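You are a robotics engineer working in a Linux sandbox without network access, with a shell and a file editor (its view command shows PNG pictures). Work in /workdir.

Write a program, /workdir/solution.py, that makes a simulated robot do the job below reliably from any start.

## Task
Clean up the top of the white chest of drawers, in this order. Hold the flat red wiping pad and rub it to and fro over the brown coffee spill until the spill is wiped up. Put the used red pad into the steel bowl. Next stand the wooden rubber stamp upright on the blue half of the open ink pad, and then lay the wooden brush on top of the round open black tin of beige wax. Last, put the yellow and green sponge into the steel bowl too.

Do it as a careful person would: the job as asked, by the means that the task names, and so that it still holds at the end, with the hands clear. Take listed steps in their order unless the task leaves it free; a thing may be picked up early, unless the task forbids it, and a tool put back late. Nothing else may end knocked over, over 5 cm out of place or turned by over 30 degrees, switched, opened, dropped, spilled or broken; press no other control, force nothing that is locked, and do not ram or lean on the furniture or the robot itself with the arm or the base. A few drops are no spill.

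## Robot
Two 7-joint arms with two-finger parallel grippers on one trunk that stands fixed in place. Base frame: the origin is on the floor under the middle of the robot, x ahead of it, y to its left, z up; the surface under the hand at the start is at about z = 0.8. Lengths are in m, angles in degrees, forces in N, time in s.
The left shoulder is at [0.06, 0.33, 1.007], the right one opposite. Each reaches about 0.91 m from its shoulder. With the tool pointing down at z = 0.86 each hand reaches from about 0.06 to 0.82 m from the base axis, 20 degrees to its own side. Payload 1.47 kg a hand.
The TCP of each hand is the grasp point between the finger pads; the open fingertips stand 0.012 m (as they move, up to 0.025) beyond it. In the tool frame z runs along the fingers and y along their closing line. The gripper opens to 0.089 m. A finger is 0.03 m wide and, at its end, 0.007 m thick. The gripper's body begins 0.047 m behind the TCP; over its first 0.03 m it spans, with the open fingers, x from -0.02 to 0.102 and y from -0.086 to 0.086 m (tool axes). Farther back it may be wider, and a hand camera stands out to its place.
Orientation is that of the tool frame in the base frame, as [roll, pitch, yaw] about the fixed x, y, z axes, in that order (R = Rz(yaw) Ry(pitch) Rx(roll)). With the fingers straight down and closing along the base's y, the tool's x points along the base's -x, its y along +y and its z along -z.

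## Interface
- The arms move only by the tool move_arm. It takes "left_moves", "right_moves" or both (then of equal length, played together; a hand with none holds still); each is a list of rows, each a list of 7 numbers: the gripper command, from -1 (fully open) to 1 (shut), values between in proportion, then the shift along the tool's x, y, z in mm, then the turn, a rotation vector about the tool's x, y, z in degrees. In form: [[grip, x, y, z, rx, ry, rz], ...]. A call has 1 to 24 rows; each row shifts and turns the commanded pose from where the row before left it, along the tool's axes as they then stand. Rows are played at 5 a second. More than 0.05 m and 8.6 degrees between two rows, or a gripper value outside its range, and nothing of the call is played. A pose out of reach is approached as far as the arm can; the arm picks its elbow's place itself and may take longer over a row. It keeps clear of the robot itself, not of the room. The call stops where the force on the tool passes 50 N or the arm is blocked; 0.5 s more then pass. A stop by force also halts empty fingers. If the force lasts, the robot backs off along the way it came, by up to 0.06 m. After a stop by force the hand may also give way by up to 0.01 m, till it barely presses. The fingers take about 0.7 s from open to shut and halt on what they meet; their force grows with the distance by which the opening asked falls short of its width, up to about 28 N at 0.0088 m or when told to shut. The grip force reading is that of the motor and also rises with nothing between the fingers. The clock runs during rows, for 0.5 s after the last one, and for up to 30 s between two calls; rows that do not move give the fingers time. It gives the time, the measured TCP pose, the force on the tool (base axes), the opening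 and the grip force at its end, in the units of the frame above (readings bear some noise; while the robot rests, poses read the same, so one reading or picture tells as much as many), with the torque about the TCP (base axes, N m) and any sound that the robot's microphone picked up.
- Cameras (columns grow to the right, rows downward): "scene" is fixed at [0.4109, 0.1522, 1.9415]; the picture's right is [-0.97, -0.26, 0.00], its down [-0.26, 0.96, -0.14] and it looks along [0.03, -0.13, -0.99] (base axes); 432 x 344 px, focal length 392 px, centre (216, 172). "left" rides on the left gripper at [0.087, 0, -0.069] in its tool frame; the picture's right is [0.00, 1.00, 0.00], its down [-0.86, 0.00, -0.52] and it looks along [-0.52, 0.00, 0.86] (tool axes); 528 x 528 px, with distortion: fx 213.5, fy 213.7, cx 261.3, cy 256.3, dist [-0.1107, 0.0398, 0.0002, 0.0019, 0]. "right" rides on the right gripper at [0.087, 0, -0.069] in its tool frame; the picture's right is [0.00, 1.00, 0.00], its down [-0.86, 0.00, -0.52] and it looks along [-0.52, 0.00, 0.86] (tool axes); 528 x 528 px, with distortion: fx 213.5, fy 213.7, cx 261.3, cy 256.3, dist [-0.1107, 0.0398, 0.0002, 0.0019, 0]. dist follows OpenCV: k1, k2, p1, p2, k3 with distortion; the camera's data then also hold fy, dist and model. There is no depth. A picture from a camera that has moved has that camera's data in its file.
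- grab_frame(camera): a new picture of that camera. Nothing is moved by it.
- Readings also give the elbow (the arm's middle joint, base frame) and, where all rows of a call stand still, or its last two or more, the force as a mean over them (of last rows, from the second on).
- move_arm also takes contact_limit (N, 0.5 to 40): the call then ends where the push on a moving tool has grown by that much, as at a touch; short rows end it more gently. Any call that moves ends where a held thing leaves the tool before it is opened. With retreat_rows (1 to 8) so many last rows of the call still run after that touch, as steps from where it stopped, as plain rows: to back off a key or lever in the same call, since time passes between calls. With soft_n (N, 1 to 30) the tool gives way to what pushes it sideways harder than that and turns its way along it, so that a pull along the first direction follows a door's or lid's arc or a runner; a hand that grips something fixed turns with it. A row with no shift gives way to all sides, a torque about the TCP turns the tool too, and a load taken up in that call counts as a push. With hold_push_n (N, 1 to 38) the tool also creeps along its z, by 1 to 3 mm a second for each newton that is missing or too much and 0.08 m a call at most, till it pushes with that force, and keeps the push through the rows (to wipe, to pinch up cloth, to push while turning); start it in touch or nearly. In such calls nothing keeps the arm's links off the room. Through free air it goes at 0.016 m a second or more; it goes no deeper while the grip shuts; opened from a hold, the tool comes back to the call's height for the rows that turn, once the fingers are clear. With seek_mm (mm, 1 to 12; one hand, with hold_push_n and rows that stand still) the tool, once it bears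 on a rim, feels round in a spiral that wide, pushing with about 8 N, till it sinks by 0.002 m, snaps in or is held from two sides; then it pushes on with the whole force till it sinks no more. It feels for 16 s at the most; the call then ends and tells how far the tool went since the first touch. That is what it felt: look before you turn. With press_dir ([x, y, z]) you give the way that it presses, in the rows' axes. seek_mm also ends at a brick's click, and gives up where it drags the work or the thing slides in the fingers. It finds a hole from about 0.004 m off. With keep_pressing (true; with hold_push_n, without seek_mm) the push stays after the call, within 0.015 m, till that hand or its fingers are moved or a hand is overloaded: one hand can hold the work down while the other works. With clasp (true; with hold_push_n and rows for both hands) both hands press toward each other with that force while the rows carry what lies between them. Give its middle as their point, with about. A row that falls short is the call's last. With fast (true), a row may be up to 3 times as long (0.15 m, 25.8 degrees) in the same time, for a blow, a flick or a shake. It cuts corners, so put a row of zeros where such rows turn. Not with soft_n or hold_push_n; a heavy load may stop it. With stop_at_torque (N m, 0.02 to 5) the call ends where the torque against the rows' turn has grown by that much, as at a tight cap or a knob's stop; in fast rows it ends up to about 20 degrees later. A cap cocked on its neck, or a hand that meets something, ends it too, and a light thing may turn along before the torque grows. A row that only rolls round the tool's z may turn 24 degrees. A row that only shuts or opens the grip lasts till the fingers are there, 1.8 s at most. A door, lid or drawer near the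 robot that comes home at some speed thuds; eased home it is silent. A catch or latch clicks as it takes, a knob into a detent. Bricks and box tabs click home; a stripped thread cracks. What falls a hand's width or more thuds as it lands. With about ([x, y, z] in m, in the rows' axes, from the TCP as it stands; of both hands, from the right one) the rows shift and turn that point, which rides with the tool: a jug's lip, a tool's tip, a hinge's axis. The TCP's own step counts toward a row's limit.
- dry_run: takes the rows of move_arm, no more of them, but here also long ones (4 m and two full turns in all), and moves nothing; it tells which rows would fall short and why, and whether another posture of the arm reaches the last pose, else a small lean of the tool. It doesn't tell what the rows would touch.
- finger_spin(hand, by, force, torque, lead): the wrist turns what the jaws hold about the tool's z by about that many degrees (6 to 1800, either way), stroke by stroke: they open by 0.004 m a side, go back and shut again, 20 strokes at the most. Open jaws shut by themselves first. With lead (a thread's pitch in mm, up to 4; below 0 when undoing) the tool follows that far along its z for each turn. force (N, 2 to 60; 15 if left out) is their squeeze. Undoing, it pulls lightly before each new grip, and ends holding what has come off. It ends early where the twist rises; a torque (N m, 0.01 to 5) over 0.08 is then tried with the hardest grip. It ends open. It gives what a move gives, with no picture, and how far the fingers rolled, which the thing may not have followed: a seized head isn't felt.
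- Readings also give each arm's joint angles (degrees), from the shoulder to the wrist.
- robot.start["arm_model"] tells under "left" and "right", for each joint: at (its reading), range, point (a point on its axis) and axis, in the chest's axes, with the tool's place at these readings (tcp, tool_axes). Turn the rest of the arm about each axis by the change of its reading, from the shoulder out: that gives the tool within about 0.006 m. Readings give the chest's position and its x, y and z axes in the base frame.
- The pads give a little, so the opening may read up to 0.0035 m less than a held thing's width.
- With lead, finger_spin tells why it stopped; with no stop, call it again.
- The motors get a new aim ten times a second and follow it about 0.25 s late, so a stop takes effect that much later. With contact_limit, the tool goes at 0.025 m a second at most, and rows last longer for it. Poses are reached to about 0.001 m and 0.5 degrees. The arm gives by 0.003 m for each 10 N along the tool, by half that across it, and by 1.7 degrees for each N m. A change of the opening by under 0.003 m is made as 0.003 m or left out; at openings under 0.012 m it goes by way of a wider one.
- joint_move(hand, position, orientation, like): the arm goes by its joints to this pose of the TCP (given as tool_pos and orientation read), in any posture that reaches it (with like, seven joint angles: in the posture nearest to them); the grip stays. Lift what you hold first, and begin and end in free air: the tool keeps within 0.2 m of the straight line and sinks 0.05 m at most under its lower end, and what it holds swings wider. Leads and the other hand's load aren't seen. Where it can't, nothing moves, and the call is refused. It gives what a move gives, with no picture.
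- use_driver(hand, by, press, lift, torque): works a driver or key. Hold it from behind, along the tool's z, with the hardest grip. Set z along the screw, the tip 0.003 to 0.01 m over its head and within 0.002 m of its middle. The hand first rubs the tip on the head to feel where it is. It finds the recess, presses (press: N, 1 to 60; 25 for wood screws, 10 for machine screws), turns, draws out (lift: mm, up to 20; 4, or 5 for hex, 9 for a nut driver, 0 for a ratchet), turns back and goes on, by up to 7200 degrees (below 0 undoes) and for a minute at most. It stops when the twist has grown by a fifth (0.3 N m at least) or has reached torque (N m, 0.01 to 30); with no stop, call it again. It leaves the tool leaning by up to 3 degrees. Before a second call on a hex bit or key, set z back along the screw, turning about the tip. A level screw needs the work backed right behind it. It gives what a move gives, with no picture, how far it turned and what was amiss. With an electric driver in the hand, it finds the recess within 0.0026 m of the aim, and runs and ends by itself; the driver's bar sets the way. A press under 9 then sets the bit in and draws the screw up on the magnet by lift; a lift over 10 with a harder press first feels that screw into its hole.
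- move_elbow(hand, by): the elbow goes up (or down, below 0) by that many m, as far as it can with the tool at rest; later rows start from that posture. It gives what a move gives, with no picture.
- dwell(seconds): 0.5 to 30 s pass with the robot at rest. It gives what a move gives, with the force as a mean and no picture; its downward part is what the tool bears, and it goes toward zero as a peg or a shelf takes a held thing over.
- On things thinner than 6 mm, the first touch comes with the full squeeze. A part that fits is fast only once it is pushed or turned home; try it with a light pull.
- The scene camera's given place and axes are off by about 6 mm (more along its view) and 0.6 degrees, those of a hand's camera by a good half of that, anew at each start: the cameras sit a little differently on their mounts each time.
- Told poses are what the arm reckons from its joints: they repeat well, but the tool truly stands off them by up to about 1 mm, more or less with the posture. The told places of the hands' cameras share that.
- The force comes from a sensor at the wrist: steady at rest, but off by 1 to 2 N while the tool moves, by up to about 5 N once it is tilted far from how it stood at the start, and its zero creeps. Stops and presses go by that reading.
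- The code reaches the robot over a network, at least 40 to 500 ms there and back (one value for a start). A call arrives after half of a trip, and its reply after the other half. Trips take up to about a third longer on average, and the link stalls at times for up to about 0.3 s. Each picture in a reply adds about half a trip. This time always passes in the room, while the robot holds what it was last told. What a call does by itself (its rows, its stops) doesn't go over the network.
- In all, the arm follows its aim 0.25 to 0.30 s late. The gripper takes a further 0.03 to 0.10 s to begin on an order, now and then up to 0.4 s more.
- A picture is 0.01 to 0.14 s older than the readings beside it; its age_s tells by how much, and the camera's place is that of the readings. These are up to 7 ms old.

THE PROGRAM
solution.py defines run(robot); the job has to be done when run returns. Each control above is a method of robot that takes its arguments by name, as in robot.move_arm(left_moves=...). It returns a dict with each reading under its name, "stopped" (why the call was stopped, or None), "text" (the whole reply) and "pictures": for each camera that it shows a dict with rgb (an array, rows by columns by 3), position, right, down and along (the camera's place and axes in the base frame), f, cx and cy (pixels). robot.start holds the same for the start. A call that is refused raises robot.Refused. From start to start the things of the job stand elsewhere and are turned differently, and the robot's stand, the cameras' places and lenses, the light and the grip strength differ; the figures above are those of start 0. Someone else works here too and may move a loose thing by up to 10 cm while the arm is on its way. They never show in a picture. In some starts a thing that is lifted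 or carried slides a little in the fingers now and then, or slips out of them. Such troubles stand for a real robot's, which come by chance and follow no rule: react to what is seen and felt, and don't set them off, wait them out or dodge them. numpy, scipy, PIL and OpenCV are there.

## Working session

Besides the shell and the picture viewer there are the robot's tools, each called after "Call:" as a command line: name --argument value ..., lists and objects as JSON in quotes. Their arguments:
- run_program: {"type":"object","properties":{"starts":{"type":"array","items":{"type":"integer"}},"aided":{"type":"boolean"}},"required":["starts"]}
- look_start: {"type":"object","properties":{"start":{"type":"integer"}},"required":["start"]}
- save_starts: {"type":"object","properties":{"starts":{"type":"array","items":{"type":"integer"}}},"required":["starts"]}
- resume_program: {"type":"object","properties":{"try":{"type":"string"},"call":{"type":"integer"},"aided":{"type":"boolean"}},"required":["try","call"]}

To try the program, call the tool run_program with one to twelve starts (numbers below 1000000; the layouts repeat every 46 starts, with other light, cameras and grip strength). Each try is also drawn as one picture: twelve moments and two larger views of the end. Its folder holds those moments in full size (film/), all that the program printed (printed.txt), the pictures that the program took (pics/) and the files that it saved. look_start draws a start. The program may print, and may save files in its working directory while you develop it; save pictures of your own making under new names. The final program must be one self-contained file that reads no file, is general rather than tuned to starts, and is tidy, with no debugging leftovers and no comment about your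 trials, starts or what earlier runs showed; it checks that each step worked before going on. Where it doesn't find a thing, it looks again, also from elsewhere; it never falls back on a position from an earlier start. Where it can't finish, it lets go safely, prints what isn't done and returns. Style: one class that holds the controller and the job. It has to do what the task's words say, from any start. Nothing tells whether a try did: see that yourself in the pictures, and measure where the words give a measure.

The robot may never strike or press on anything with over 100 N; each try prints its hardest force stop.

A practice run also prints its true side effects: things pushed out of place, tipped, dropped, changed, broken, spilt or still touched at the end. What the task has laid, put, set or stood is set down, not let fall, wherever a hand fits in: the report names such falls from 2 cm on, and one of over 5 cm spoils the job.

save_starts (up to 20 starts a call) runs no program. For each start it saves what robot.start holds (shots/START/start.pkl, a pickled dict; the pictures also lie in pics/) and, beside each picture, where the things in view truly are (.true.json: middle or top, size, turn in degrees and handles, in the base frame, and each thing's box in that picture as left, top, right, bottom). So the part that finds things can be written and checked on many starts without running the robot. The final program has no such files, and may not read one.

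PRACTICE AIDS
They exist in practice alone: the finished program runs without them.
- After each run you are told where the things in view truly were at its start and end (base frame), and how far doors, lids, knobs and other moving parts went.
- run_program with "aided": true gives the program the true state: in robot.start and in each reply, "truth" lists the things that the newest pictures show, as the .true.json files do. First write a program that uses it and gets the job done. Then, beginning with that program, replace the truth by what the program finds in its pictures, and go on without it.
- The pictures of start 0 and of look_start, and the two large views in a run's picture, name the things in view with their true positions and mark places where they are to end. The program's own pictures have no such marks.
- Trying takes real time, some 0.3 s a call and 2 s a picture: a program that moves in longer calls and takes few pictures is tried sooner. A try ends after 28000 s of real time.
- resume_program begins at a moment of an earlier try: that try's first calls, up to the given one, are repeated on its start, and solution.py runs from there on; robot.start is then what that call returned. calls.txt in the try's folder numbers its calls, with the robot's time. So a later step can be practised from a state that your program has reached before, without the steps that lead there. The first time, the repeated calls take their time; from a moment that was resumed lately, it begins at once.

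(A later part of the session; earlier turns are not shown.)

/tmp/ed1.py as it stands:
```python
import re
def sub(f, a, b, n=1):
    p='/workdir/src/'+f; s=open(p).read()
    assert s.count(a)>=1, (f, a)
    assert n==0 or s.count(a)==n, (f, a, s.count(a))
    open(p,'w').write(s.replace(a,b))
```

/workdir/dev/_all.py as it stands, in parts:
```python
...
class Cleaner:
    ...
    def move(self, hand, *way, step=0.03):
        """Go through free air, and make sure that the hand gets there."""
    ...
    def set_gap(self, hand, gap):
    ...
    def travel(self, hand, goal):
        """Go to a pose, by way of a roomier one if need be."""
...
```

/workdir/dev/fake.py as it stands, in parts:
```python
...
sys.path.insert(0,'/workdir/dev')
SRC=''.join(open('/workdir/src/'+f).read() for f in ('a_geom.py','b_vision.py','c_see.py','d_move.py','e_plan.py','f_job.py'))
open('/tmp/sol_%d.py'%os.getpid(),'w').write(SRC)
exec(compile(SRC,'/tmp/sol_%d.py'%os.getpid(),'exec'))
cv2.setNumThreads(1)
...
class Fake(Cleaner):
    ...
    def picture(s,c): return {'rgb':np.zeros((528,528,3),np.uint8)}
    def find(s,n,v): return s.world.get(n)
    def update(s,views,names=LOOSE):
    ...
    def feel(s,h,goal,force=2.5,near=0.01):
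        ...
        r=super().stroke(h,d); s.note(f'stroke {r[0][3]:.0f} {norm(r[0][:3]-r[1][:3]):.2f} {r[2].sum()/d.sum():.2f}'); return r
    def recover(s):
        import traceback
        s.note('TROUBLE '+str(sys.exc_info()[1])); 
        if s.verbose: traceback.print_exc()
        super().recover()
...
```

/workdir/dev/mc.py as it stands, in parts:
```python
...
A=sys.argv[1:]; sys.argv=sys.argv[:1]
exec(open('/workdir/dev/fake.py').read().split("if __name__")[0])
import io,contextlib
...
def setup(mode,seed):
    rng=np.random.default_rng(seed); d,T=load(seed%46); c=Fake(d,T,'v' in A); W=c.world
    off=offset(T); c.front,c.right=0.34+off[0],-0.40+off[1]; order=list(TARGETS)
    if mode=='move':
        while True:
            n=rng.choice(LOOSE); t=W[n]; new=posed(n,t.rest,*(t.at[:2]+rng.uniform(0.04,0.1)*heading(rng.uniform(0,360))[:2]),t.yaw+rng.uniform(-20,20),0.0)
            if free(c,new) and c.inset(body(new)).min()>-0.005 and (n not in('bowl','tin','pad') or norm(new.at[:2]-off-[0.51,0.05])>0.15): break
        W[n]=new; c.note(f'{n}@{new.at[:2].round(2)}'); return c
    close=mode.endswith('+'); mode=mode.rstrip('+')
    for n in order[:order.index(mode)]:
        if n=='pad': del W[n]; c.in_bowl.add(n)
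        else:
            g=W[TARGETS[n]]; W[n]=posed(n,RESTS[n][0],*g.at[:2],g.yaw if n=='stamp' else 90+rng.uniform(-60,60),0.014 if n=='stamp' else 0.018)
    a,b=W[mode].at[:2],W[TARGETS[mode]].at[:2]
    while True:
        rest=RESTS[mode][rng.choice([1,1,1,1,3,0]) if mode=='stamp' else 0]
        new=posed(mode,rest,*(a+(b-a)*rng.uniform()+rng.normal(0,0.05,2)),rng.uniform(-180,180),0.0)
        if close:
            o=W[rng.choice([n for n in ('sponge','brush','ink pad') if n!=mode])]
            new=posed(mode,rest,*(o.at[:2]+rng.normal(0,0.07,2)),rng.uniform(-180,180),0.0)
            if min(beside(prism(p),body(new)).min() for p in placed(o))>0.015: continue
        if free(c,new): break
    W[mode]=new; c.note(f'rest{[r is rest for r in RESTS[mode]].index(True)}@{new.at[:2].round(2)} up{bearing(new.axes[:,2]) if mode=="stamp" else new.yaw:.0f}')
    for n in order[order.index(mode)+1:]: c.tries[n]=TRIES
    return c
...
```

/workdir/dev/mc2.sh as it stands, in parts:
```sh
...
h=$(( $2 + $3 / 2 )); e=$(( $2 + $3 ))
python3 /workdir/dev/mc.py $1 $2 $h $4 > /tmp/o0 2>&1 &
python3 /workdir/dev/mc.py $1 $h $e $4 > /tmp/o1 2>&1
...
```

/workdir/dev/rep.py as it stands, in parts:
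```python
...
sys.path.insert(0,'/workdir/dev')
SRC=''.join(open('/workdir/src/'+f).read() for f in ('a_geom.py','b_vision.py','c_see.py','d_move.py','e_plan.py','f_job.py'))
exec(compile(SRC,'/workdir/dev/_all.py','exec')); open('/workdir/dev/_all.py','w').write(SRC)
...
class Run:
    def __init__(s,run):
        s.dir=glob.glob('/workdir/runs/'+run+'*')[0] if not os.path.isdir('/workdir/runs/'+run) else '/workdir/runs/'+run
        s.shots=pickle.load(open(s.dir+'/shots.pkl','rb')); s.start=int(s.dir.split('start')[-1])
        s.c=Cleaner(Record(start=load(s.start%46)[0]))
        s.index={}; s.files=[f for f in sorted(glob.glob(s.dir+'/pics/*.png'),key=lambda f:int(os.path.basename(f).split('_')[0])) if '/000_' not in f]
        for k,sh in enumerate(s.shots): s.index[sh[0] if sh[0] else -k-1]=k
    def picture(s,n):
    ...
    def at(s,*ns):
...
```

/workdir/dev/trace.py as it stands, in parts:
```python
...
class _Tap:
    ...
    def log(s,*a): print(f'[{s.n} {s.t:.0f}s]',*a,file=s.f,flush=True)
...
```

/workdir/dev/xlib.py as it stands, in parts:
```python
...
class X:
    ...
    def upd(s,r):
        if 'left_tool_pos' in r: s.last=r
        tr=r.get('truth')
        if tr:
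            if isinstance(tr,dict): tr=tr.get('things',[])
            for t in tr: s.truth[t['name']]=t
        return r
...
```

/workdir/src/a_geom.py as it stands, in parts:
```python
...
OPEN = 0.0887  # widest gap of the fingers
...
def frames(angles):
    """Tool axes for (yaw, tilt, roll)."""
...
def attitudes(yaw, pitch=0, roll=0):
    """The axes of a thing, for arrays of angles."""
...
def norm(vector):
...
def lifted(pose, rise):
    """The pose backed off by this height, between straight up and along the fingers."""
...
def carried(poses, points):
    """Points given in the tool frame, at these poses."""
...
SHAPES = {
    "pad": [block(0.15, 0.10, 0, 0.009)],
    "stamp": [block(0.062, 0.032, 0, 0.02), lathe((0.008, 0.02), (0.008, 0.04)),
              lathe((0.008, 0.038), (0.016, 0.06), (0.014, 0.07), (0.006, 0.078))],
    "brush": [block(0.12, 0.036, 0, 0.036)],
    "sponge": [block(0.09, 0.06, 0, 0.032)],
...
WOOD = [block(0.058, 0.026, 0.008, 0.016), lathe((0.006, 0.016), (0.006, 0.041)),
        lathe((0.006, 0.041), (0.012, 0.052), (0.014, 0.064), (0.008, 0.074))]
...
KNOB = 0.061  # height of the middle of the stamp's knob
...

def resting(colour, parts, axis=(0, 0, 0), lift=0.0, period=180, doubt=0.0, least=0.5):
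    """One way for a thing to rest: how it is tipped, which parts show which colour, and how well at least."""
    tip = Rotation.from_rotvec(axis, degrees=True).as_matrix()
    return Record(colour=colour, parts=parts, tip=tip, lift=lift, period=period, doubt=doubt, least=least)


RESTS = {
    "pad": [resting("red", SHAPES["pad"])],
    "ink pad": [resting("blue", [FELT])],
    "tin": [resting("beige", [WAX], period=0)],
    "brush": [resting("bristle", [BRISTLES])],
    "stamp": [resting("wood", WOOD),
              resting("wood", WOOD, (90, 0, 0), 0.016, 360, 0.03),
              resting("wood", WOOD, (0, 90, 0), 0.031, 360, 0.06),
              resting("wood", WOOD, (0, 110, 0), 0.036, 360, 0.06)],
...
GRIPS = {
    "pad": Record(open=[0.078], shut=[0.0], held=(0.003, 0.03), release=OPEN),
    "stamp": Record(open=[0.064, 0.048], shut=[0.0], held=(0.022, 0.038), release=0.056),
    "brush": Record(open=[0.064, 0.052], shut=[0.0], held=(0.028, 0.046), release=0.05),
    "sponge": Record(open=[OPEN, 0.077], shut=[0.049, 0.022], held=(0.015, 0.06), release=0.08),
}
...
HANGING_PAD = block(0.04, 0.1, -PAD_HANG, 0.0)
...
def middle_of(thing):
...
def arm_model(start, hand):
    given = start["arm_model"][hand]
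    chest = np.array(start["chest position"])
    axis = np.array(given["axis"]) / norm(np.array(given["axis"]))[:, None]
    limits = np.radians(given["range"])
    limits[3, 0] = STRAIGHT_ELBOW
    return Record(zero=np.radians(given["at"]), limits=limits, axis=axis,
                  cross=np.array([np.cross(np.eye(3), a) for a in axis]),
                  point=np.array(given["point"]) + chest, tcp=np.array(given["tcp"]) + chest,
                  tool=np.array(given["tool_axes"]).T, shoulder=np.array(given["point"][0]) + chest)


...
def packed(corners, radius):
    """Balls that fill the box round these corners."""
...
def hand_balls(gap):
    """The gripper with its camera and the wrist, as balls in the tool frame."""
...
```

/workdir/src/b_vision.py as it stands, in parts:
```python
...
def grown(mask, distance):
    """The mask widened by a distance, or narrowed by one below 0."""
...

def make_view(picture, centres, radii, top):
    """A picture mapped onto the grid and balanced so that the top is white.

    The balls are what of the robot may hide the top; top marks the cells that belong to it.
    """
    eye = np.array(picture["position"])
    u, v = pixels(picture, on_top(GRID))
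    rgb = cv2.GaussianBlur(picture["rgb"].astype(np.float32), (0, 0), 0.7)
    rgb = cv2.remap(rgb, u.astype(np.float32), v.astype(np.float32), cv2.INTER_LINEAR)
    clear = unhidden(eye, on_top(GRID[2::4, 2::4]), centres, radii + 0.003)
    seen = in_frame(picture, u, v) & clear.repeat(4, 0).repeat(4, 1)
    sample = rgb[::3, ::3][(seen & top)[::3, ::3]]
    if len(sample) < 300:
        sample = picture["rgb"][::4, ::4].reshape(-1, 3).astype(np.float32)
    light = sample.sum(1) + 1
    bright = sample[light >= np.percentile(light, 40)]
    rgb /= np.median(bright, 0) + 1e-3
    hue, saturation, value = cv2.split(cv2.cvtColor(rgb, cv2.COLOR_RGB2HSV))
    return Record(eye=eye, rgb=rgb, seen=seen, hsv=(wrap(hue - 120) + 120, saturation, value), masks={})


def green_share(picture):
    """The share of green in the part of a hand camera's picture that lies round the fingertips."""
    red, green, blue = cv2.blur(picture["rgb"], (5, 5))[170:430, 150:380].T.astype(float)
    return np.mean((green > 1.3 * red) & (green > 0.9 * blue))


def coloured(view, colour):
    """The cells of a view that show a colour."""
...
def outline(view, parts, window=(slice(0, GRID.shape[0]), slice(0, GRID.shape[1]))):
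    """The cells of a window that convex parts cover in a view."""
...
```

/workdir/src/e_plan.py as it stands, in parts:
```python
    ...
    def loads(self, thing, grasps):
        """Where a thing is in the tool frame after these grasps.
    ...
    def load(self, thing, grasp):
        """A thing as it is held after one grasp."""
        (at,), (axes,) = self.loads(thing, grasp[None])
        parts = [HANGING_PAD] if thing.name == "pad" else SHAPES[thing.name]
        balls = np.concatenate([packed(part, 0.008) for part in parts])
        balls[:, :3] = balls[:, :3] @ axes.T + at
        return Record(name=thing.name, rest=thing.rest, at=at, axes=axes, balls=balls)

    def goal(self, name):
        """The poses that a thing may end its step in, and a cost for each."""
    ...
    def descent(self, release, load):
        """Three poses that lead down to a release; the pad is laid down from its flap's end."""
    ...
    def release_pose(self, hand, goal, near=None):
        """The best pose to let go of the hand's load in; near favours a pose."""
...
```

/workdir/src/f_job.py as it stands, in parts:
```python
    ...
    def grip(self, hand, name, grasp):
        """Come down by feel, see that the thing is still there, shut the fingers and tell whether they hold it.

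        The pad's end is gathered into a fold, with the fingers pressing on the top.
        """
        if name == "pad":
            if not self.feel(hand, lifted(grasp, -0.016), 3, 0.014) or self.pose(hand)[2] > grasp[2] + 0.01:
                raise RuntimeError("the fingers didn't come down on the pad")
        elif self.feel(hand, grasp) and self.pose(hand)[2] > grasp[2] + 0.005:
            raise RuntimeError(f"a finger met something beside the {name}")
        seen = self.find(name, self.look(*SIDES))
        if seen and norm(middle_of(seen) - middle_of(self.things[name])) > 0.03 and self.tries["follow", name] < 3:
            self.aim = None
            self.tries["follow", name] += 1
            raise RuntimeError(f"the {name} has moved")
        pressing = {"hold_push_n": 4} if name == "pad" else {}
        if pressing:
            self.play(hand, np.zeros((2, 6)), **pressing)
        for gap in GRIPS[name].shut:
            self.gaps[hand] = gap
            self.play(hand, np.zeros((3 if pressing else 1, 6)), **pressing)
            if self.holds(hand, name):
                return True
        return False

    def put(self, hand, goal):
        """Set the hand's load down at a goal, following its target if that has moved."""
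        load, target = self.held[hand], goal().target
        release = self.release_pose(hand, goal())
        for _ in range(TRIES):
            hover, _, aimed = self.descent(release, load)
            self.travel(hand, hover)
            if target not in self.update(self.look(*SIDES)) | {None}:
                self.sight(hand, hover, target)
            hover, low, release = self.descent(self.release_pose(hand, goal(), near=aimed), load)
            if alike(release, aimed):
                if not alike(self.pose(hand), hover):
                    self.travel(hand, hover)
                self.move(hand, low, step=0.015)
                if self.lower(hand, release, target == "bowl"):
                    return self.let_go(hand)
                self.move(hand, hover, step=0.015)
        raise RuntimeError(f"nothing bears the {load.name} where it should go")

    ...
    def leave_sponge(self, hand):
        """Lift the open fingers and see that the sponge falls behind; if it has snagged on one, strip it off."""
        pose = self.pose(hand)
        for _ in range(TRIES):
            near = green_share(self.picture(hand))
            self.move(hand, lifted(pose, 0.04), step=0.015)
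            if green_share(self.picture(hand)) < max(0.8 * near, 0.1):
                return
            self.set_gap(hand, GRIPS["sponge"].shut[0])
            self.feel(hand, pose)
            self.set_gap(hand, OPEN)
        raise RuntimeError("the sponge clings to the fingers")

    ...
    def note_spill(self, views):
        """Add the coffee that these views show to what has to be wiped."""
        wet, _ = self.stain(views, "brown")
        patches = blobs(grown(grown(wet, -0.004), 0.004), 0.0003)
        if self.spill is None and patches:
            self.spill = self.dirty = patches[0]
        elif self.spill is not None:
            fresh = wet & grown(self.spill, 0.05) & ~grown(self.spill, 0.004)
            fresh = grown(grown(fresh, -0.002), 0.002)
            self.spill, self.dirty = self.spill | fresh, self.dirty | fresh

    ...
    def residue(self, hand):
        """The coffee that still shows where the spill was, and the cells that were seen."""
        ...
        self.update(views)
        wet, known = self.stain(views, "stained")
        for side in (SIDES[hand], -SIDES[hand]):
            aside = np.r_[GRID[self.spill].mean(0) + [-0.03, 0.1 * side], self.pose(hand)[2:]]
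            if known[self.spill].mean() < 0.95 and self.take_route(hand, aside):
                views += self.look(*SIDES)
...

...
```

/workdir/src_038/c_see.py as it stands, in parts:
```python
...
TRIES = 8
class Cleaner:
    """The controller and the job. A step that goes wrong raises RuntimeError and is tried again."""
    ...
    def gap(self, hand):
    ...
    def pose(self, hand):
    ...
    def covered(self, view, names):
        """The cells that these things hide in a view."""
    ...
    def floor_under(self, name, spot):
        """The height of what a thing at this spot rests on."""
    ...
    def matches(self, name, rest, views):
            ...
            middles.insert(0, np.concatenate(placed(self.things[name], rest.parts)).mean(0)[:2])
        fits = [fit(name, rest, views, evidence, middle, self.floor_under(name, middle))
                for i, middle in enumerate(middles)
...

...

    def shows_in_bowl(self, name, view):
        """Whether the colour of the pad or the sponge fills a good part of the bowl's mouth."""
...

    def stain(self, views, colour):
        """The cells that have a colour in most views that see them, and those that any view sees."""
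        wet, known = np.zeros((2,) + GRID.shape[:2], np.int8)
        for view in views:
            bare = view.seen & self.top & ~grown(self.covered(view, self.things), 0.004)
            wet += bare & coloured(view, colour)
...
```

View /workdir/view/m.png

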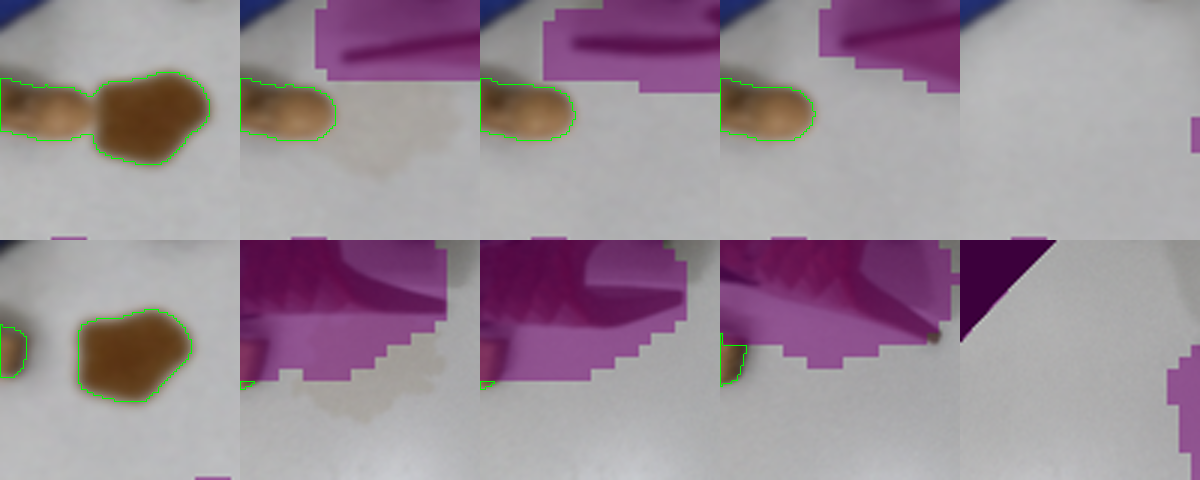

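```bash
cd /workdir && python3 - <<'E'
exec(open('/tmp/ed1.py').read())
sub('b_vision.py','''    red, green, blue = cv2.blur(picture["rgb"], (5, 5))[170:430, 150:380].T.astype(float)
    return np.mean((green > 1.3 * red) & (green > 0.9 * blue))
''','''    rgb = cv2.blur(picture["rgb"], (5, 5))
    red, green, blue = (rgb[170:430, 150:380] / white_of(rgb[::4, ::4].reshape(-1, 3))).T
    return np.mean((green > 1.15 * red) & (green > blue))
''')
sub('b_vision.py','''        sample = picture["rgb"][::4, ::4].reshape(-1, 3).astype(np.float32)
    light = sample.sum(1) + 1
    bright = sample[light >= np.percentile(light, 40)]
    rgb /= np.median(bright, 0) + 1e-3
''','''        sample = picture["rgb"][::4, ::4].reshape(-1, 3)
    rgb /= white_of(sample)
''')
sub('b_vision.py','''def make_view(picture,''','''def white_of(colours):
    """The colour that the brighter of these colours have in common."""
    light = colours.sum(1)
    return np.median(colours[light >= np.percentile(light, 40)], 0) + 1e-3


def make_view(picture,''')
sub('f_job.py',"max(0.8 * near, 0.1)","max(0.8 * near, 0.08)")
sub('c_see.py','''    def stain(self, views, colour):
        """The cells that have a colour in most views that see them, and those that any view sees."""''','''    def stain(self, views, colour, margin):
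        """The cells that have a colour in most views that see them clear of things, and those that any does."""''')
sub('c_see.py',"~grown(self.covered(view, self.things), 0.004)","~grown(self.covered(view, self.things), margin)")
sub('f_job.py','self.stain(views, "brown")','self.stain(views, "brown", 0.004)')
sub('f_job.py','self.stain(views, "stained")','self.stain(views, "stained", 0.016)',2)
sub('f_job.py','if known[self.spill].mean() < 0.95 and','if known[self.spill].mean() < 0.9 and')
E
python3 - <<'E'
import sys; sys.argv=['x']
exec(open('/workdir/dev/rep.py').read())
def gs(f): return round(float(green_share({'rgb':np.ascontiguousarray(cv2.imread(f)[:,:,::-1])})),2)
for r in ('044','042'): print(r,[gs(f) for f in sorted(glob.glob(f'/workdir/runs/{r}*/pics/*right.png'))])
out={'sponge':[],'pad':[]}
for d in sorted(glob.glob('/workdir/runs/0[234][389]_start*')):
  for n in out:
    try:
        R=Run(os.path.basename(d)); sh=[s for s in R.shots if any(l and l.name==n for l in s[3].values())]
        h=[k for k,l in sh[-1][3].items() if l][0]; s=sh[-2] if h=='left' else sh[-1]
        out[n].append(round(float(green_share(R.picture(s[0]))),2))
    except Exception as e: pass
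for n in out: print(n,min(out[n]),max(out[n]),sorted(out[n])[::5])
R=Run('043_start101'); c=R.c; V=R.at(3,4); c.things=dict(R.shots[R.index[24]][4]); R.at(24); c.note_spill(V)
for pair in ((24,25),(33,34),(42,43),(60,61),(91,92)):
    V=R.at(*pair); wet,known=c.stain(V,'stained',0.016); print(pair,(wet&grown(c.spill,0.02)).sum(),known[c.spill].mean().round(2))
E
cat > /tmp/probe.py <<'E'


import pickle
def run(robot):
    st=dict(robot.start); st['arm_model']=pickle.load(open("/workdir/shots/0/start.pkl","rb"))['arm_model']
    def grab(camera):
        r=robot.grab_frame(camera=camera); T=r['truth']['things'] if isinstance(r['truth'],dict) else r['truth']
        print(round(float(green_share(r['pictures'][camera])),3),[(x['centre'],x.get('tilt')) for x in T if x['name']=='sponge'],c.now['right_tool_pos'],c.gap(h)); return r
    c=Cleaner(Record(start=st,move_arm=robot.move_arm,grab_frame=grab,Refused=robot.Refused)); h='right'; c.gaps[h]=0.08
    p=c.pose(h); c.leave_sponge(h); c.move(h,lifted(p,0.07)); c.picture(h)
E
./build.sh /tmp/probe.py
```

```text
044 [0.31, 0.31, 0.3, 0.3, 0.3]
042 [0.2, 0.2, 0.19, 0.19, 0.19, 0.25, 0.25, 0.11, 0.11]
sponge 0.16 0.29 [0.16, 0.21, 0.22, 0.22, 0.23, 0.24, 0.25, 0.25, 0.27, 0.29]
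pad 0.0 0.06 [0.0, 0.0, 0.0, 0.01, 0.01, 0.01, 0.01, 0.02, 0.04, 0.05]
(24, 25) 0 0.98
(33, 34) 0 0.98
(42, 43) 0 0.94
(60, 61) 0 0.98
(91, 92) 0 0.98
1715 solution.py
```

Call:
resume_program --try "043_start101" --call 237 --aided true

```text
start 101: the program ran to its end; ended at 467 s after 11 calls; force stops 0; side effects: sponge is still touched; picture: runs/046_start101/film.png
truly, at the start (base frame, m): scouring pad middle [0.326, -0.217, 0.805], turned -48.0 degrees; steel bowl middle [0.589, -0.326, 0.848], turned -26.0 degrees; rubber stamp middle [0.418, 0.096, 0.839], turned 77.0 degrees; ink pad middle [0.524, 0.114, 0.807], turned -147.0 degrees; pale wax brush middle [0.529, -0.069, 0.818], turned -155.0 degrees; open tin of shoe wax middle [0.661, 0.019, 0.809], turned 64.0 degrees; sponge middle [0.489, 0.278, 0.816]; job card middle [0.33, 0.3, 0.801], turned -85.0 degrees; proofer spray middle [0.478, -0.397, 0.849], turned -147.0 degrees; ink pad lid middle [0.564, 0.053, 0.802], turned to 180.0 degrees (shut 0.0, open 180.0); dial middle [0.61, 0.3, 0.848], turned to 0.0 degrees (shut 0.0, open 355.0); kitchen timer middle [0.61, 0.3, 0.817], turned -90.0 degrees; measuring jug middle [0.535, 0.44, 0.872], turned 0.0 degrees; proofer spray trigger middle [0.542, -0.434, 0.86], turned to -0.0 degrees (shut 0.0, open 20.0); cream cleaner middle [0.576, -0.136, 1.513], turned -91.0 degrees
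truly, at the end (base frame, m): scouring pad middle [0.584, -0.32, 0.841]; steel bowl middle [0.589, -0.326, 0.848], turned -26.0 degrees; rubber stamp middle [0.526, 0.108, 0.853], turned 34.0 degrees; ink pad middle [0.524, 0.114, 0.807], turned -147.0 degrees; pale wax brush middle [0.659, 0.022, 0.836], turned -150.0 degrees; open tin of shoe wax middle [0.661, 0.019, 0.809], turned 64.0 degrees; sponge middle [0.606, -0.389, 0.91], turned 4.0 degrees; proofer spray middle [0.478, -0.397, 0.849], turned -147.0 degrees; plug middle [0.682, -0.54, 0.873], turned -90.0 degrees; measuring jug middle [0.535, 0.44, 0.872], turned 0.0 degrees; job card middle [0.33, 0.3, 0.801], turned -85.0 degrees; dial middle [0.61, 0.3, 0.848], turned to 0.0 degrees (shut 0.0, open 355.0); navy shoelace middle [0.373, 0.477, 0.802]; kitchen timer middle [0.61, 0.3, 0.817], turned -90.0 degrees; ink pad lid middle [0.564, 0.053, 0.802], turned to 180.0 degrees (shut 0.0, open 180.0)
truly, parts that move: ink pad lid turns from 0 (shut) to 180 (open) degrees: 180 at the start, 180 to 180 on the way, 180 at the end; dial turns from 0 (shut) to 355 (open) degrees: 0 at the start, 0 to 0 on the way, 0 at the end; proofer spray trigger turns from 0 (shut) to 20 (open) degrees: -0 at the start, -0 to -0 on the way, -0 at the end
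0.309 [([0.594, -0.335, 0.858], 10)] [0.5942, -0.3274, 0.8853] 0.0805
0.311 [([0.591, -0.339, 0.894], 12)] [0.5901, -0.3307, 0.9254] 0.0805
0.299 [([0.598, -0.341, 0.855], 15)] [0.5942, -0.3264, 0.8857] 0.0887
0.102 [([0.605, -0.384, 0.88], 83)] [0.5899, -0.3303, 0.9254] 0.0884
0.051 [([0.606, -0.389, 0.911], 92)] [0.5872, -0.3316, 0.9551] 0.0884
```

```bash
cd /workdir && python3 - <<'E'
exec(open('/tmp/ed1.py').read())
sub('f_job.py','''            self.set_gap(hand, GRIPS["sponge"].shut[0])
            self.feel(hand, pose)
            self.set_gap(hand, OPEN)
''','''            self.feel(hand, lifted(pose, 0.02))
            self.set_gap(hand, 0.0)
            self.move(hand, lifted(pose, 0.04), step=0.015)
            self.set_gap(hand, GRIPS["sponge"].release)
            self.feel(hand, pose)
''')
E
./build.sh /tmp/probe.py
```

```text
1717 solution.py
```

Call:
resume_program --try "043_start101" --call 237 --aided true

```text
start 101: the program ran to its end; ended at 471 s after 13 calls; force stops 0; side effects: none; picture: runs/047_start101/film.png
truly, at the start (base frame, m): scouring pad middle [0.326, -0.217, 0.805], turned -48.0 degrees; steel bowl middle [0.589, -0.326, 0.848], turned -26.0 degrees; rubber stamp middle [0.418, 0.096, 0.839], turned 77.0 degrees; ink pad middle [0.524, 0.114, 0.807], turned -147.0 degrees; pale wax brush middle [0.529, -0.069, 0.818], turned -155.0 degrees; open tin of shoe wax middle [0.661, 0.019, 0.809], turned 64.0 degrees; sponge middle [0.489, 0.278, 0.816]; job card middle [0.33, 0.3, 0.801], turned -85.0 degrees; proofer spray middle [0.478, -0.397, 0.849], turned -147.0 degrees; ink pad lid middle [0.564, 0.053, 0.802], turned to 180.0 degrees (shut 0.0, open 180.0); dial middle [0.61, 0.3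, 0.848], turned to 0.0 degrees (shut 0.0, open 355.0); kitchen timer middle [0.61, 0.3, 0.817], turned -90.0 degrees; measuring jug middle [0.535, 0.44, 0.872], turned 0.0 degrees; proofer spray trigger middle [0.542, -0.434, 0.86], turned to -0.0 degrees (shut 0.0, open 20.0); cream cleaner middle [0.576, -0.136, 1.513], turned -91.0 degrees
truly, at the end (base frame, m): scouring pad middle [0.582, -0.322, 0.837]; steel bowl middle [0.589, -0.326, 0.848], turned -26.0 degrees; rubber stamp middle [0.526, 0.108, 0.853], turned 34.0 degrees; ink pad middle [0.524, 0.114, 0.807], turned -147.0 degrees; pale wax brush middle [0.659, 0.022, 0.836], turned -150.0 degrees; open tin of shoe wax middle [0.661, 0.019, 0.809], turned 64.0 degrees; sponge middle [0.604, -0.343, 0.85], turned 98.0 degrees; proofer spray middle [0.478, -0.397, 0.849], turned -147.0 degrees; plug middle [0.682, -0.54, 0.873], turned -90.0 degrees; measuring jug middle [0.535, 0.44, 0.872], turned 0.0 degrees; job card middle [0.33, 0.3, 0.801], turned -85.0 degrees; dial middle [0.61, 0.3, 0.848], turned to 0.0 degrees (shut 0.0, open 355.0); navy shoelace middle [0.373, 0.477, 0.802]; kitchen timer middle [0.61, 0.3, 0.817], turned -90.0 degrees; ink pad lid middle [0.564, 0.053, 0.802], turned to 180.0 degrees (shut 0.0, open 180.0)
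truly, parts that move: ink pad lid turns from 0 (shut) to 180 (open) degrees: 180 at the start, 180 to 180 on the way, 180 at the end; dial turns from 0 (shut) to 355 (open) degrees: 0 at the start, 0 to 0 on the way, 0 at the end; proofer spray trigger turns from 0 (shut) to 20 (open) degrees: -0 at the start, -0 to -0 on the way, -0 at the end
0.309 [([0.594, -0.335, 0.858], 10)] [0.5942, -0.3274, 0.8853] 0.0805
0.311 [([0.591, -0.339, 0.894], 12)] [0.5901, -0.3307, 0.9254] 0.0805
0.257 [([0.604, -0.343, 0.85], 8)] [0.5945, -0.327, 0.885] 0.0799
0.186 [([0.604, -0.343, 0.85], 8)] [0.5903, -0.3291, 0.9259] 0.0799
0.157 [([0.604, -0.343, 0.85], 8)] [0.5868, -0.3318, 0.9541] 0.0799
```

```bash
cd /workdir && python3 - <<'E'
exec(open('/tmp/ed1.py').read())
sub('f_job.py',"max(0.8 * near, 0.08)","max(0.87 * near, 0.08)")
import sys; sys.argv=['x']
exec(open('/workdir/dev/rep.py').read())
R=Run('043_start22'); ims=[]
for s in R.shots:
    if 99<=s[0]<=125:
        t=s[5]['rubber stamp']; print(s[0],t['centre'],'tilt',t.get('tilt'),'yaw',t.get('yaw'),s[2]['left_tool_pos'],s[2]['left_orientation'])
for n,w in ((103,(150,430,124,404)),(109,(150,430,124,404)),(115,(150,430,124,404)),(121,(150,430,124,404))):
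    ims.append(R.picture(n)['rgb'][w[0]:w[1],w[2]:w[3]])
cv2.imwrite('/workdir/view/m.png',np.hstack(ims)[:,:,::-1])
# all carried stamps: true tilt while held
for d in sorted(glob.glob('/workdir/runs/0[234]*_start*')):
    try: S=pickle.load(open(d+'/shots.pkl','rb'))
    except Exception: continue
    o=[]
    for i,s in enumerate(S):
        h=[k for k,l in s[3].items() if l and l.name=='stamp']
        if h and 'rubber stamp' in s[5] and not any(l and l.name=='stamp' for l in S[min(i+1,len(S)-1)][3].values()):
            t=s[5]['rubber stamp']; lying=s[3][h[0]].rest.lift>0
            if lying or (t.get('tilt') or 0)>2: o.append(f"{'L' if lying else 'U'}{t.get('tilt')}->{S[min(i+3,len(S)-1)][5]['rubber stamp'].get('tilt')}")
    if o: print(os.path.basename(d),o)
E
grep -c "stamp slipped" runs/0[234]*/printed.txt | grep -v ":0" | tr '\n' ' '; ls -d runs/0[234]*/log.txt | wc -l
```

```text
99 [0.39, 0.11, 0.816] tilt 89 yaw -39.0 [0.3787, 0.0893, 0.9244] [-179.9, 24.8, -129.9]
100 [0.39, 0.11, 0.816] tilt 89 yaw -39.0 [0.3787, 0.0893, 0.9244] [-179.9, 24.8, -129.9]
103 [0.39, 0.11, 0.816] tilt 89 yaw -39.0 [0.3773, 0.0915, 0.8323] [179.9, 24.8, -131.3]
104 [0.39, 0.11, 0.816] tilt 89 yaw -39.0 [0.3773, 0.0915, 0.8323] [179.9, 24.8, -131.3]
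109 [0.492, 0.105, 0.889] tilt 39 yaw 124.0 [0.463, 0.0883, 0.9068] [179.4, -65.3, 33.9]
110 [0.492, 0.105, 0.889] tilt 39 yaw 124.0 [0.463, 0.0883, 0.9068] [179.4, -65.3, 33.9]
115 [0.462, 0.097, 0.822] tilt 107 yaw 118.0 [0.4451, 0.0735, 0.9428] [179.5, -64.9, 33.3]
116 [0.462, 0.097, 0.822] tilt 107 yaw 118.0 [0.4451, 0.0735, 0.9428] [179.5, -64.9, 33.3]
118 [0.462, 0.097, 0.822] tilt 107 yaw 118.0 [0.3991, 0.3297, 1.1604] [168.1, -31.9, -0.1]
119 [0.462, 0.097, 0.822] tilt 107 yaw 118.0 [0.3991, 0.3297, 1.1604] [168.1, -31.9, -0.1]
121 [0.462, 0.097, 0.822] tilt 107 yaw 118.0 [0.4567, 0.0983, 0.9243] [-179.9, 0.0, -74.9]
122 [0.462, 0.097, 0.822] tilt 107 yaw 118.0 [0.4567, 0.0983, 0.9243] [-179.9, 0.0, -74.9]
124 [0.462, 0.097, 0.822] tilt 107 yaw 118.0 [0.4507, 0.0837, 0.9252] [-179.8, 35.1, -144.0]
125 [0.462, 0.097, 0.822] tilt 107 yaw 118.0 [0.4507, 0.0837, 0.9252] [-179.8, 35.1, -144.0]
runs/023_start42/printed.txt:1 runs/026_start13/printed.txt:2 runs/026_start19/printed.txt:1 runs/029_start39/printed.txt:1 runs/038_start111/printed.txt:2 runs/038_start41/printed.txt:1 runs/043_start22/printed.txt:2 69Traceback (most recent call last):
  File "<stdin>", line 20, in <module>
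AttributeError: 'types.SimpleNamespace' object has no attribute 'rest'
```

View /workdir/view/m.png

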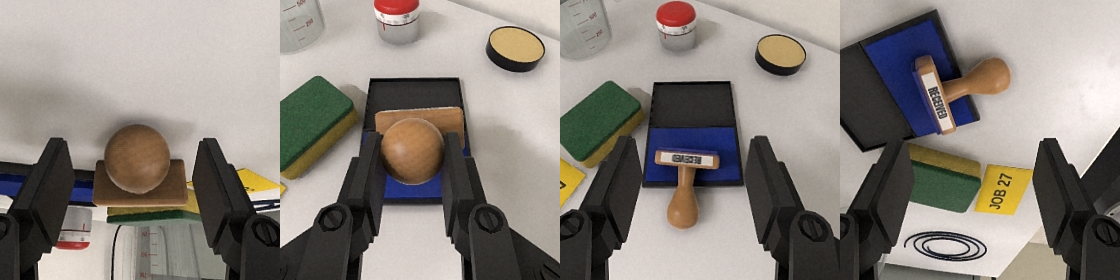

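```bash
cd /workdir && python3 - <<'E'
import sys; sys.argv=['x']
exec(open('/workdir/dev/rep.py').read())
n=0
for d in sorted(glob.glob('/workdir/runs/0[234]*_start*')):
    try: S=pickle.load(open(d+'/shots.pkl','rb'))
    except Exception: continue
    o=[]
    for i,s in enumerate(S):
        h=[k for k,l in s[3].items() if l and l.name=='stamp']
        if h and 'rubber stamp' in s[5] and not any(l and l.name=='stamp' for l in S[min(i+1,len(S)-1)][3].values()):
            t=s[5]['rubber stamp']; l=s[3][h[0]]; n+=1
            R=Rotation.from_euler('xyz',s[2][h[0]+'_orientation'],degrees=True).as_matrix(); m=np.degrees(np.arccos((R@l.axes)[2,2].clip(-1,1)))
            lying=hasattr(l,'rest') and l.rest.lift>0
            if lying or (t.get('tilt') or 0)>2: o.append(f"@{s[0]} {h[0]} {'L' if lying else 'U'} model{m:.0f} true{t.get('tilt')}->{S[min(i+3,len(S)-1)][5]['rubber stamp'].get('tilt')}")
    if o: print(os.path.basename(d),o)
print(n)
E
sed -n '/^def cast/,/^def find_bowl/p' src/b_vision.py; sed -n '/^def posed/,/^def arm_model/p' src/a_geom.py
```

```text
026_start13 ['@93 right U model0 true10->0']
026_start6 ['@54 left U model0 true4->0']
027_start19 ['@19 left L model0 true5->0']
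028_start20 ['@52 left U model0 true4->0']
043_start22 ['@110 left L model0 true39->107']
73
def cast(view, points):
    """The grid cells in front of which points appear in a view, as (row, column)."""
    scale = (view.eye[2] - TOP) / np.maximum(view.eye[2] - points[..., 2:], 0.02)
    return (view.eye[:2] + (points[..., :2] - view.eye[:2]) * scale - ORIGIN) / CELL


def outline(view, parts, window=(slice(0, GRID.shape[0]), slice(0, GRID.shape[1]))):
    """The cells of a window that convex parts cover in a view."""
    rows, columns = window
    mask = np.zeros((rows.stop - rows.start, columns.stop - columns.start), np.uint8)
    for part in parts:
        corners = (cast(view, part) - (rows.start, columns.start))[:, ::-1]
        cv2.fillConvexPoly(mask, cv2.convexHull((corners * 16).astype(np.int32)), 1, shift=4)
    return mask


def precision(view, spot):
    """How finely a view places what lies at a spot: the nearer and the steeper, the better."""
    offset = view.eye - on_top(spot[:2])
    return offset[2] / (offset @ offset)


def sureness(thing, views, shares):
    """How well views fix a thing's place, given the share of it that each shows."""
    return sum(share ** 2 * precision(view, thing.at) for view, share in zip(views, shares))


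def window_round(cells, margin):
    low = (cells.min(0) - margin / CELL).clip(0, np.subtract(GRID.shape[:2], 1)).astype(int)
    high = (cells.max(0) + margin / CELL).clip(low + 1, GRID.shape[:2]).astype(int)
    return slice(low[0], high[0]), slice(low[1], high[1])


def posed(name, rest, x, y, yaw, floor):
    return Record(name=name, rest=rest, yaw=yaw, floor=floor, axes=spin(yaw) @ rest.tip,
                  at=np.array([x, y, TOP + floor + rest.lift]), sure=0.0)


def fit(name, rest, views, evidence, middle, floor):
    """The pose near a middle whose outline best matches the evidence (+1 for, -1 against).

    Its quality is the share of the outline that has the colour, less that of a band round it.
    """
    corners = np.concatenate(rest.parts) @ rest.tip.T
    centre = (corners.min(0) + corners.max(0)) / 2
    radius = norm((corners - centre)[:, :2]).max()
    bounds = block(2 * radius, 2 * radius, 0, corners[:, 2].max() + rest.lift) + on_top(middle, floor)
    windows = [window_round(cast(view, bounds), 0.04) for view in views]
    weights = [precision(view, middle) ** 2 for view in views]

    def thing_at(guess):
        return posed(name, rest, *(guess[:2] - (spin(guess[2]) @ centre)[:2]), guess[2], floor)

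    def masks(guess):
        parts = placed(thing_at(guess), rest.parts)
        return [outline(view, parts, window) for view, window in zip(views, windows)]

    def total(found, maps):
        return sum(w * float((m * e[window]).sum()) for w, m, e, window in zip(weights, found, maps, windows))

    def score(guess):
        return total(masks(guess), evidence)

    best = max((np.r_[middle, yaw] for yaw in range(0, max(rest.period, 1), 20)), key=score)
    high = score(best)
    for size in (8, 4, 2, 1, 0.5):
        steps = np.diag([0.001, 0.001, 1.5])[:3 if rest.period else 2] * size
        for _ in range(6):
            value, guess = max(((score(g), g) for g in best + np.r_[steps, -steps]), key=lambda pair: pair[0])
            if value <= high:
                break
            high, best = value, guess
    inside = masks(best)
    band = [grown(mask, 0.014) & ~grown(mask, 0.005) for mask in inside]
    known = [e != 0 for e in evidence]
    shares = [float((m * k[w]).sum()) / max(m.sum(), 1) for m, k, w in zip(inside, known, windows)]
    thing = thing_at(best)
    thing.shown, thing.sure = max(shares), sureness(thing, views, shares)
    thing.quality = (total(inside, [e > 0 for e in evidence]) / (total(inside, known) + 1) - rest.doubt
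                     - 1.5 * total(band, [e > 0.5 for e in evidence]) / (total(band, known) + 1))
    return thing


def blobs(mask, least):
    """The connected patches of a mask with at least this area, the largest first."""
    count, labels, stats, _ = cv2.connectedComponentsWithStats(mask.astype(np.uint8))
    order = 1 + np.argsort(-stats[1:count, cv2.CC_STAT_AREA])
    return [labels == i for i in order if stats[i, cv2.CC_STAT_AREA] * CELL ** 2 >= least]


def slopes(view):
    """The change of log brightness along x and y, 0 where the view sees nothing."""
    level = cv2.GaussianBlur(np.log(view.rgb.mean(2) + 0.05), (0, 0), 0.8)
    sound = grown(view.seen, -0.006)
    return [change * sound for change in np.gradient(level)], sound


def find_top(views):
    """The x of the front edge and the y of the right edge of the chest's top.

    They are where two straight edges lie about the size of the top apart, with plain white between.
    """
    edges = []
    for axis, size, across in ((0, DEPTH, (-0.3, 0.4)), (1, WIDTH, (0.36, 0.7))):
        line, other = GRID[:, 0, 0] if axis == 0 else GRID[0, :, 1], GRID[..., 1 - axis]
        edge, white, known = np.zeros((3, len(line)))
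        for view in views:
            change, sound = slopes(view)
            usable = sound & (other > across[0]) & (other < across[1])
            step = np.abs((change[axis].clip(-0.04, 0.04) * usable).sum(1 - axis))
            edge += gaussian_filter1d(maximum_filter1d(step, 9), 3)
            white += (usable & (view.hsv[1] < 0.07) & (np.abs(view.hsv[2] - 1) < 0.2)).sum(1 - axis)
            known += usable.sum(1 - axis)
        span = round((size + 0.008) / CELL)
        plain = np.convolve(white / (known + 1), np.ones(span) / span, "valid")[:-1]
        edges.append(float(line[np.argmax(np.sqrt(edge[:-span] * edge[span:]) * plain ** 4)]) + 0.003)
    return edges


def find_bowl(views, doubt):
```

```bash
cd /workdir && python3 - <<'E'
exec(open('/tmp/ed1.py').read())
sub('e_plan.py','''        (at,), (axes,) = self.loads(thing, grasp[None])
        parts = [HANGING_PAD] if thing.name == "pad" else SHAPES[thing.name]
        balls = np.concatenate([packed(part, 0.008) for part in parts])
        balls[:, :3] = balls[:, :3] @ axes.T + at
        return Record(name=thing.name, rest=thing.rest, at=at, axes=axes, balls=balls)
''','''        (at,), (axes,) = self.loads(thing, grasp[None])
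        return held_as(thing, at, axes)
''')
sub('b_vision.py','''def fit(name, rest,''','''def held_as(thing, at, axes):
    """A thing as a load with this place and these axes in the tool frame."""
    parts = [HANGING_PAD] if thing.name == "pad" else SHAPES[thing.name]
    balls = np.concatenate([packed(part, 0.008) for part in parts])
    balls[:, :3] = balls[:, :3] @ axes.T + at
    return Record(name=thing.name, rest=thing.rest, at=at, axes=axes, balls=balls)


def fit(name, rest,''')
sub('c_see.py','''    def shows_in_bowl(self''','''    def watch_stamp(self, hand):
        """See whether the held stamp has swung round its knob, and if so take its new pose over."""
        load, pose, balls = self.held[hand], self.pose(hand), hand_balls(self.gap(hand))
        view = make_view(self.picture(hand), carried(pose, balls[:, :3]), balls[:, 3], self.top)
        evidence = 2.0 * coloured(view, "wood") - view.seen
        knob, swings = load.at + KNOB * load.axes[:, 2], np.arange(-60, 61, 4)
        axes = attitudes(0, swings) @ load.axes
        at = knob - KNOB * axes[..., 2]
        scores = np.array([[evidence[outline(view, [carried(pose, part @ turned.T + place + [slack, 0, 0])
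                                                    for part in WOOD]) > 0].sum()
                            for slack in (-0.004, 0, 0.004)] for place, turned in zip(at, axes)]).max(1)
        best = np.argmax(scores)
        if abs(swings[best]) > 10 and scores[best] > 1.1 * max(scores[swings == 0][0], 100):
            self.held[hand] = held_as(load, at[best], axes[best])

    def shows_in_bowl(self''')
sub('f_job.py','''        load, target = self.held[hand], goal().target
        release = self.release_pose(hand, goal())
        for _ in range(TRIES):
            hover, _, aimed = self.descent(release, load)
            self.travel(hand, hover)
''','''        load, target = self.held[hand], goal().target
        release = self.release_pose(hand, goal())
        for _ in range(TRIES):
            hover, _, aimed = self.descent(release, load)
            self.travel(hand, hover)
            if load.name == "stamp":
                self.watch_stamp(hand)
''')
sub('f_job.py','''        if seen and norm(middle_of(seen) - middle_of(self.things[name])) > 0.03 and self.tries["follow", name] < 3:
''','''        moved = seen and seen.quality > 0.6 and norm(middle_of(seen) - middle_of(self.things[name])) > 0.03
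        if moved and self.tries["follow", name] < 3:
''')
sub('a_geom.py','''def resting(colour, parts, axis=(0, 0, 0), lift=0.0, period=180, doubt=0.0, least=0.5):
    """One way for a thing to rest: how it is tipped, which parts show which colour, and how well at least."""
    tip = Rotation.from_rotvec(axis, degrees=True).as_matrix()
    return Record(colour=colour, parts=parts, tip=tip, lift=lift, period=period, doubt=doubt, least=least)
''','''def resting(colour, parts, axis=(0, 0, 0), lift=0.0, period=180, doubt=0.0, least=0.5, astride=False):
    """One way for a thing to rest: how it is tipped, which parts show which colour, and how well at least.

    Astride, it lies with one end on the top and the other on something low.
    """
    tip = Rotation.from_rotvec(axis, degrees=True).as_matrix()
    return Record(colour=colour, parts=parts, tip=tip, lift=lift, period=period, doubt=doubt, least=least,
                  astride=astride)
''')
sub('a_geom.py','''              resting("wood", WOOD, (0, 90, 0), 0.031, 360, 0.06),''','''              resting("wood", WOOD, (107, 0, 0), 0.033, 360, 0.06, astride=True),
              resting("wood", WOOD, (0, 90, 0), 0.031, 360, 0.06),''')
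sub('c_see.py','''        fits = [fit(name, rest, views, evidence, middle, self.floor_under(name, middle))''','''        fits = [fit(name, rest, views, evidence, middle, 0.0 if rest.astride else self.floor_under(name, middle))''')
s=open('/workdir/dev/mc.py').read().replace("[1,1,1,1,3,0]","[1,1,1,1,4,0]"); open('/workdir/dev/mc.py','w').write(s)
s=open('/workdir/dev/fake.py').read().replace("    def find(s,n,v)","    def watch_stamp(s,h): pass\n    def find(s,n,v)"); open('/workdir/dev/fake.py','w').write(s)
s=open('/workdir/dev/trace.py').read().replace("    def recover(s):","""    def watch_stamp(s,h):
        l=s.held[h]; super().watch_stamp(h)
        if s.held[h] is not l: s.tap.log('  SWUNG',np.degrees(np.arccos(l.axes[:,2]@s.held[h].axes[:,2])).round(),'true tilt',s.tap.truth.get('rubber stamp',{}).get('tilt'))
    def recover(s):"""); open('/workdir/dev/trace.py','w').write(s)
E
cat > /tmp/piv.py <<'E'
import sys; sys.argv=['x']
exec(open('/workdir/dev/rep.py').read().replace("SRC=''.join(","SRC=''.join(",1).replace("exec(compile(SRC,","SRC=SRC.replace('        best = np.argmax(scores)\\n','        best = np.argmax(scores); self.dbg=(swings[best],scores[best],scores[swings==0][0])\\n')\nexec(compile(SRC,"))
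o=[]
for d in sorted(glob.glob('/workdir/runs/0[234]*_start*')):
    try: R=Run(os.path.basename(d))
    except Exception: continue
    S=R.shots
    for i,s in enumerate(S):
        h=[k for k,l in s[3].items() if l and l.name=='stamp']
        if h and s[0]>0 and 'rubber stamp' in s[5] and norm(np.array(s[1]['position'])-s[2][h[0]+'_tool_pos'])<0.13:
            h=h[0]; c=R.c
            try: R.at(s[0]); p=R.picture(s[0])
            except Exception: continue
            if not hasattr(c.held[h],'rest'): c.held[h].rest=RESTS['stamp'][0]
            c.picture=lambda cam:p; l=c.held[h]; t0=time.time(); c.watch_stamp(h); t=s[5]['rubber stamp'].get('tilt')
            tl=lambda l: np.degrees(np.arccos((frames(c.pose(h)[3:])@l.axes)[2,2].clip(-1,1)))
            if c.held[h] is not l or abs(t-tl(l))>3: print(os.path.basename(d),s[0],'true',t,'model',tl(l).round(),'new',tl(c.held[h]).round(),c.dbg,'tool tilt',c.pose(h)[4].round())
            else: o.append((int(c.dbg[0]),round(c.dbg[1]/max(c.dbg[2],100),2),int(c.dbg[1])))
print(len(o),'others: swings',Counter(x[0] for x in o),'max gain',sorted(x[1] for x in o)[-5:],'scores',sorted(x[2] for x in o)[::10],time.time()-t0)
R=Run('043_start22')
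for pair in ((115,116),(118,119),(121,122),(124,125),(134,135),(139,140),(145,146),(152,153)):
    V=R.at(*pair); t=R.c.find('stamp',V); print(pair,[r is t.rest for r in RESTS['stamp']].index(True),round(t.quality,2),middle_of(t),t.at+t.axes[:,2]*0.039,R.truth['rubber stamp']['centre'])
E
python3 /tmp/piv.py
```

```text
026_start13 93 true 10 model 0.0 new 0.0 (np.int64(16), np.float64(4791.0), np.float64(4607.0)) tool tilt -45.0
026_start6 53 true 4 model 0.0 new 0.0 (np.int64(-4), np.float64(2206.0), np.float64(2202.0)) tool tilt 0.0
028_start20 51 true 4 model 0.0 new 0.0 (np.int64(0), np.float64(1204.0), np.float64(1204.0)) tool tilt 15.0
043_start22 109 true 39 model 0.0 new 44.0 (np.int64(44), np.float64(1211.0), np.float64(641.0)) tool tilt 65.0
67 others: swings Counter({-4: 31, -8: 11, 0: 10, 4: 8, 8: 4, 12: 3}) max gain [np.float64(1.11), np.float64(1.11), np.float64(1.13), np.float64(1.14), np.float64(1.18)] scores [552, 1123, 1452, 1680, 1805, 2015, 2355] 0.06606268882751465
(115, 116) 0 0.67 [0.456 0.098 0.848] [0.456 0.098 0.839] [0.462, 0.097, 0.822]
(118, 119) 0 0.44 [0.46  0.092 0.848] [0.46  0.092 0.839] [0.462, 0.097, 0.822]
(121, 122) 2 0.66 [0.457 0.09  0.819] [0.465 0.094 0.822] [0.462, 0.097, 0.822]
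(124, 125) 2 0.75 [0.449 0.086 0.819] [0.457 0.09  0.822] [0.462, 0.097, 0.822]
(134, 135) 1 0.51 [0.455 0.087 0.816] [0.464 0.091 0.816] [0.462, 0.097, 0.822]
(139, 140) 4 0.66 [0.453 0.094 0.82 ] [0.461 0.098 0.823] [0.462, 0.097, 0.822]
(145, 146) 0 0.67 [0.454 0.093 0.848] [0.454 0.093 0.839] [0.462, 0.097, 0.822]
(152, 153) 2 0.63 [0.455 0.089 0.819] [0.463 0.094 0.822] [0.462, 0.097, 0.822]
```

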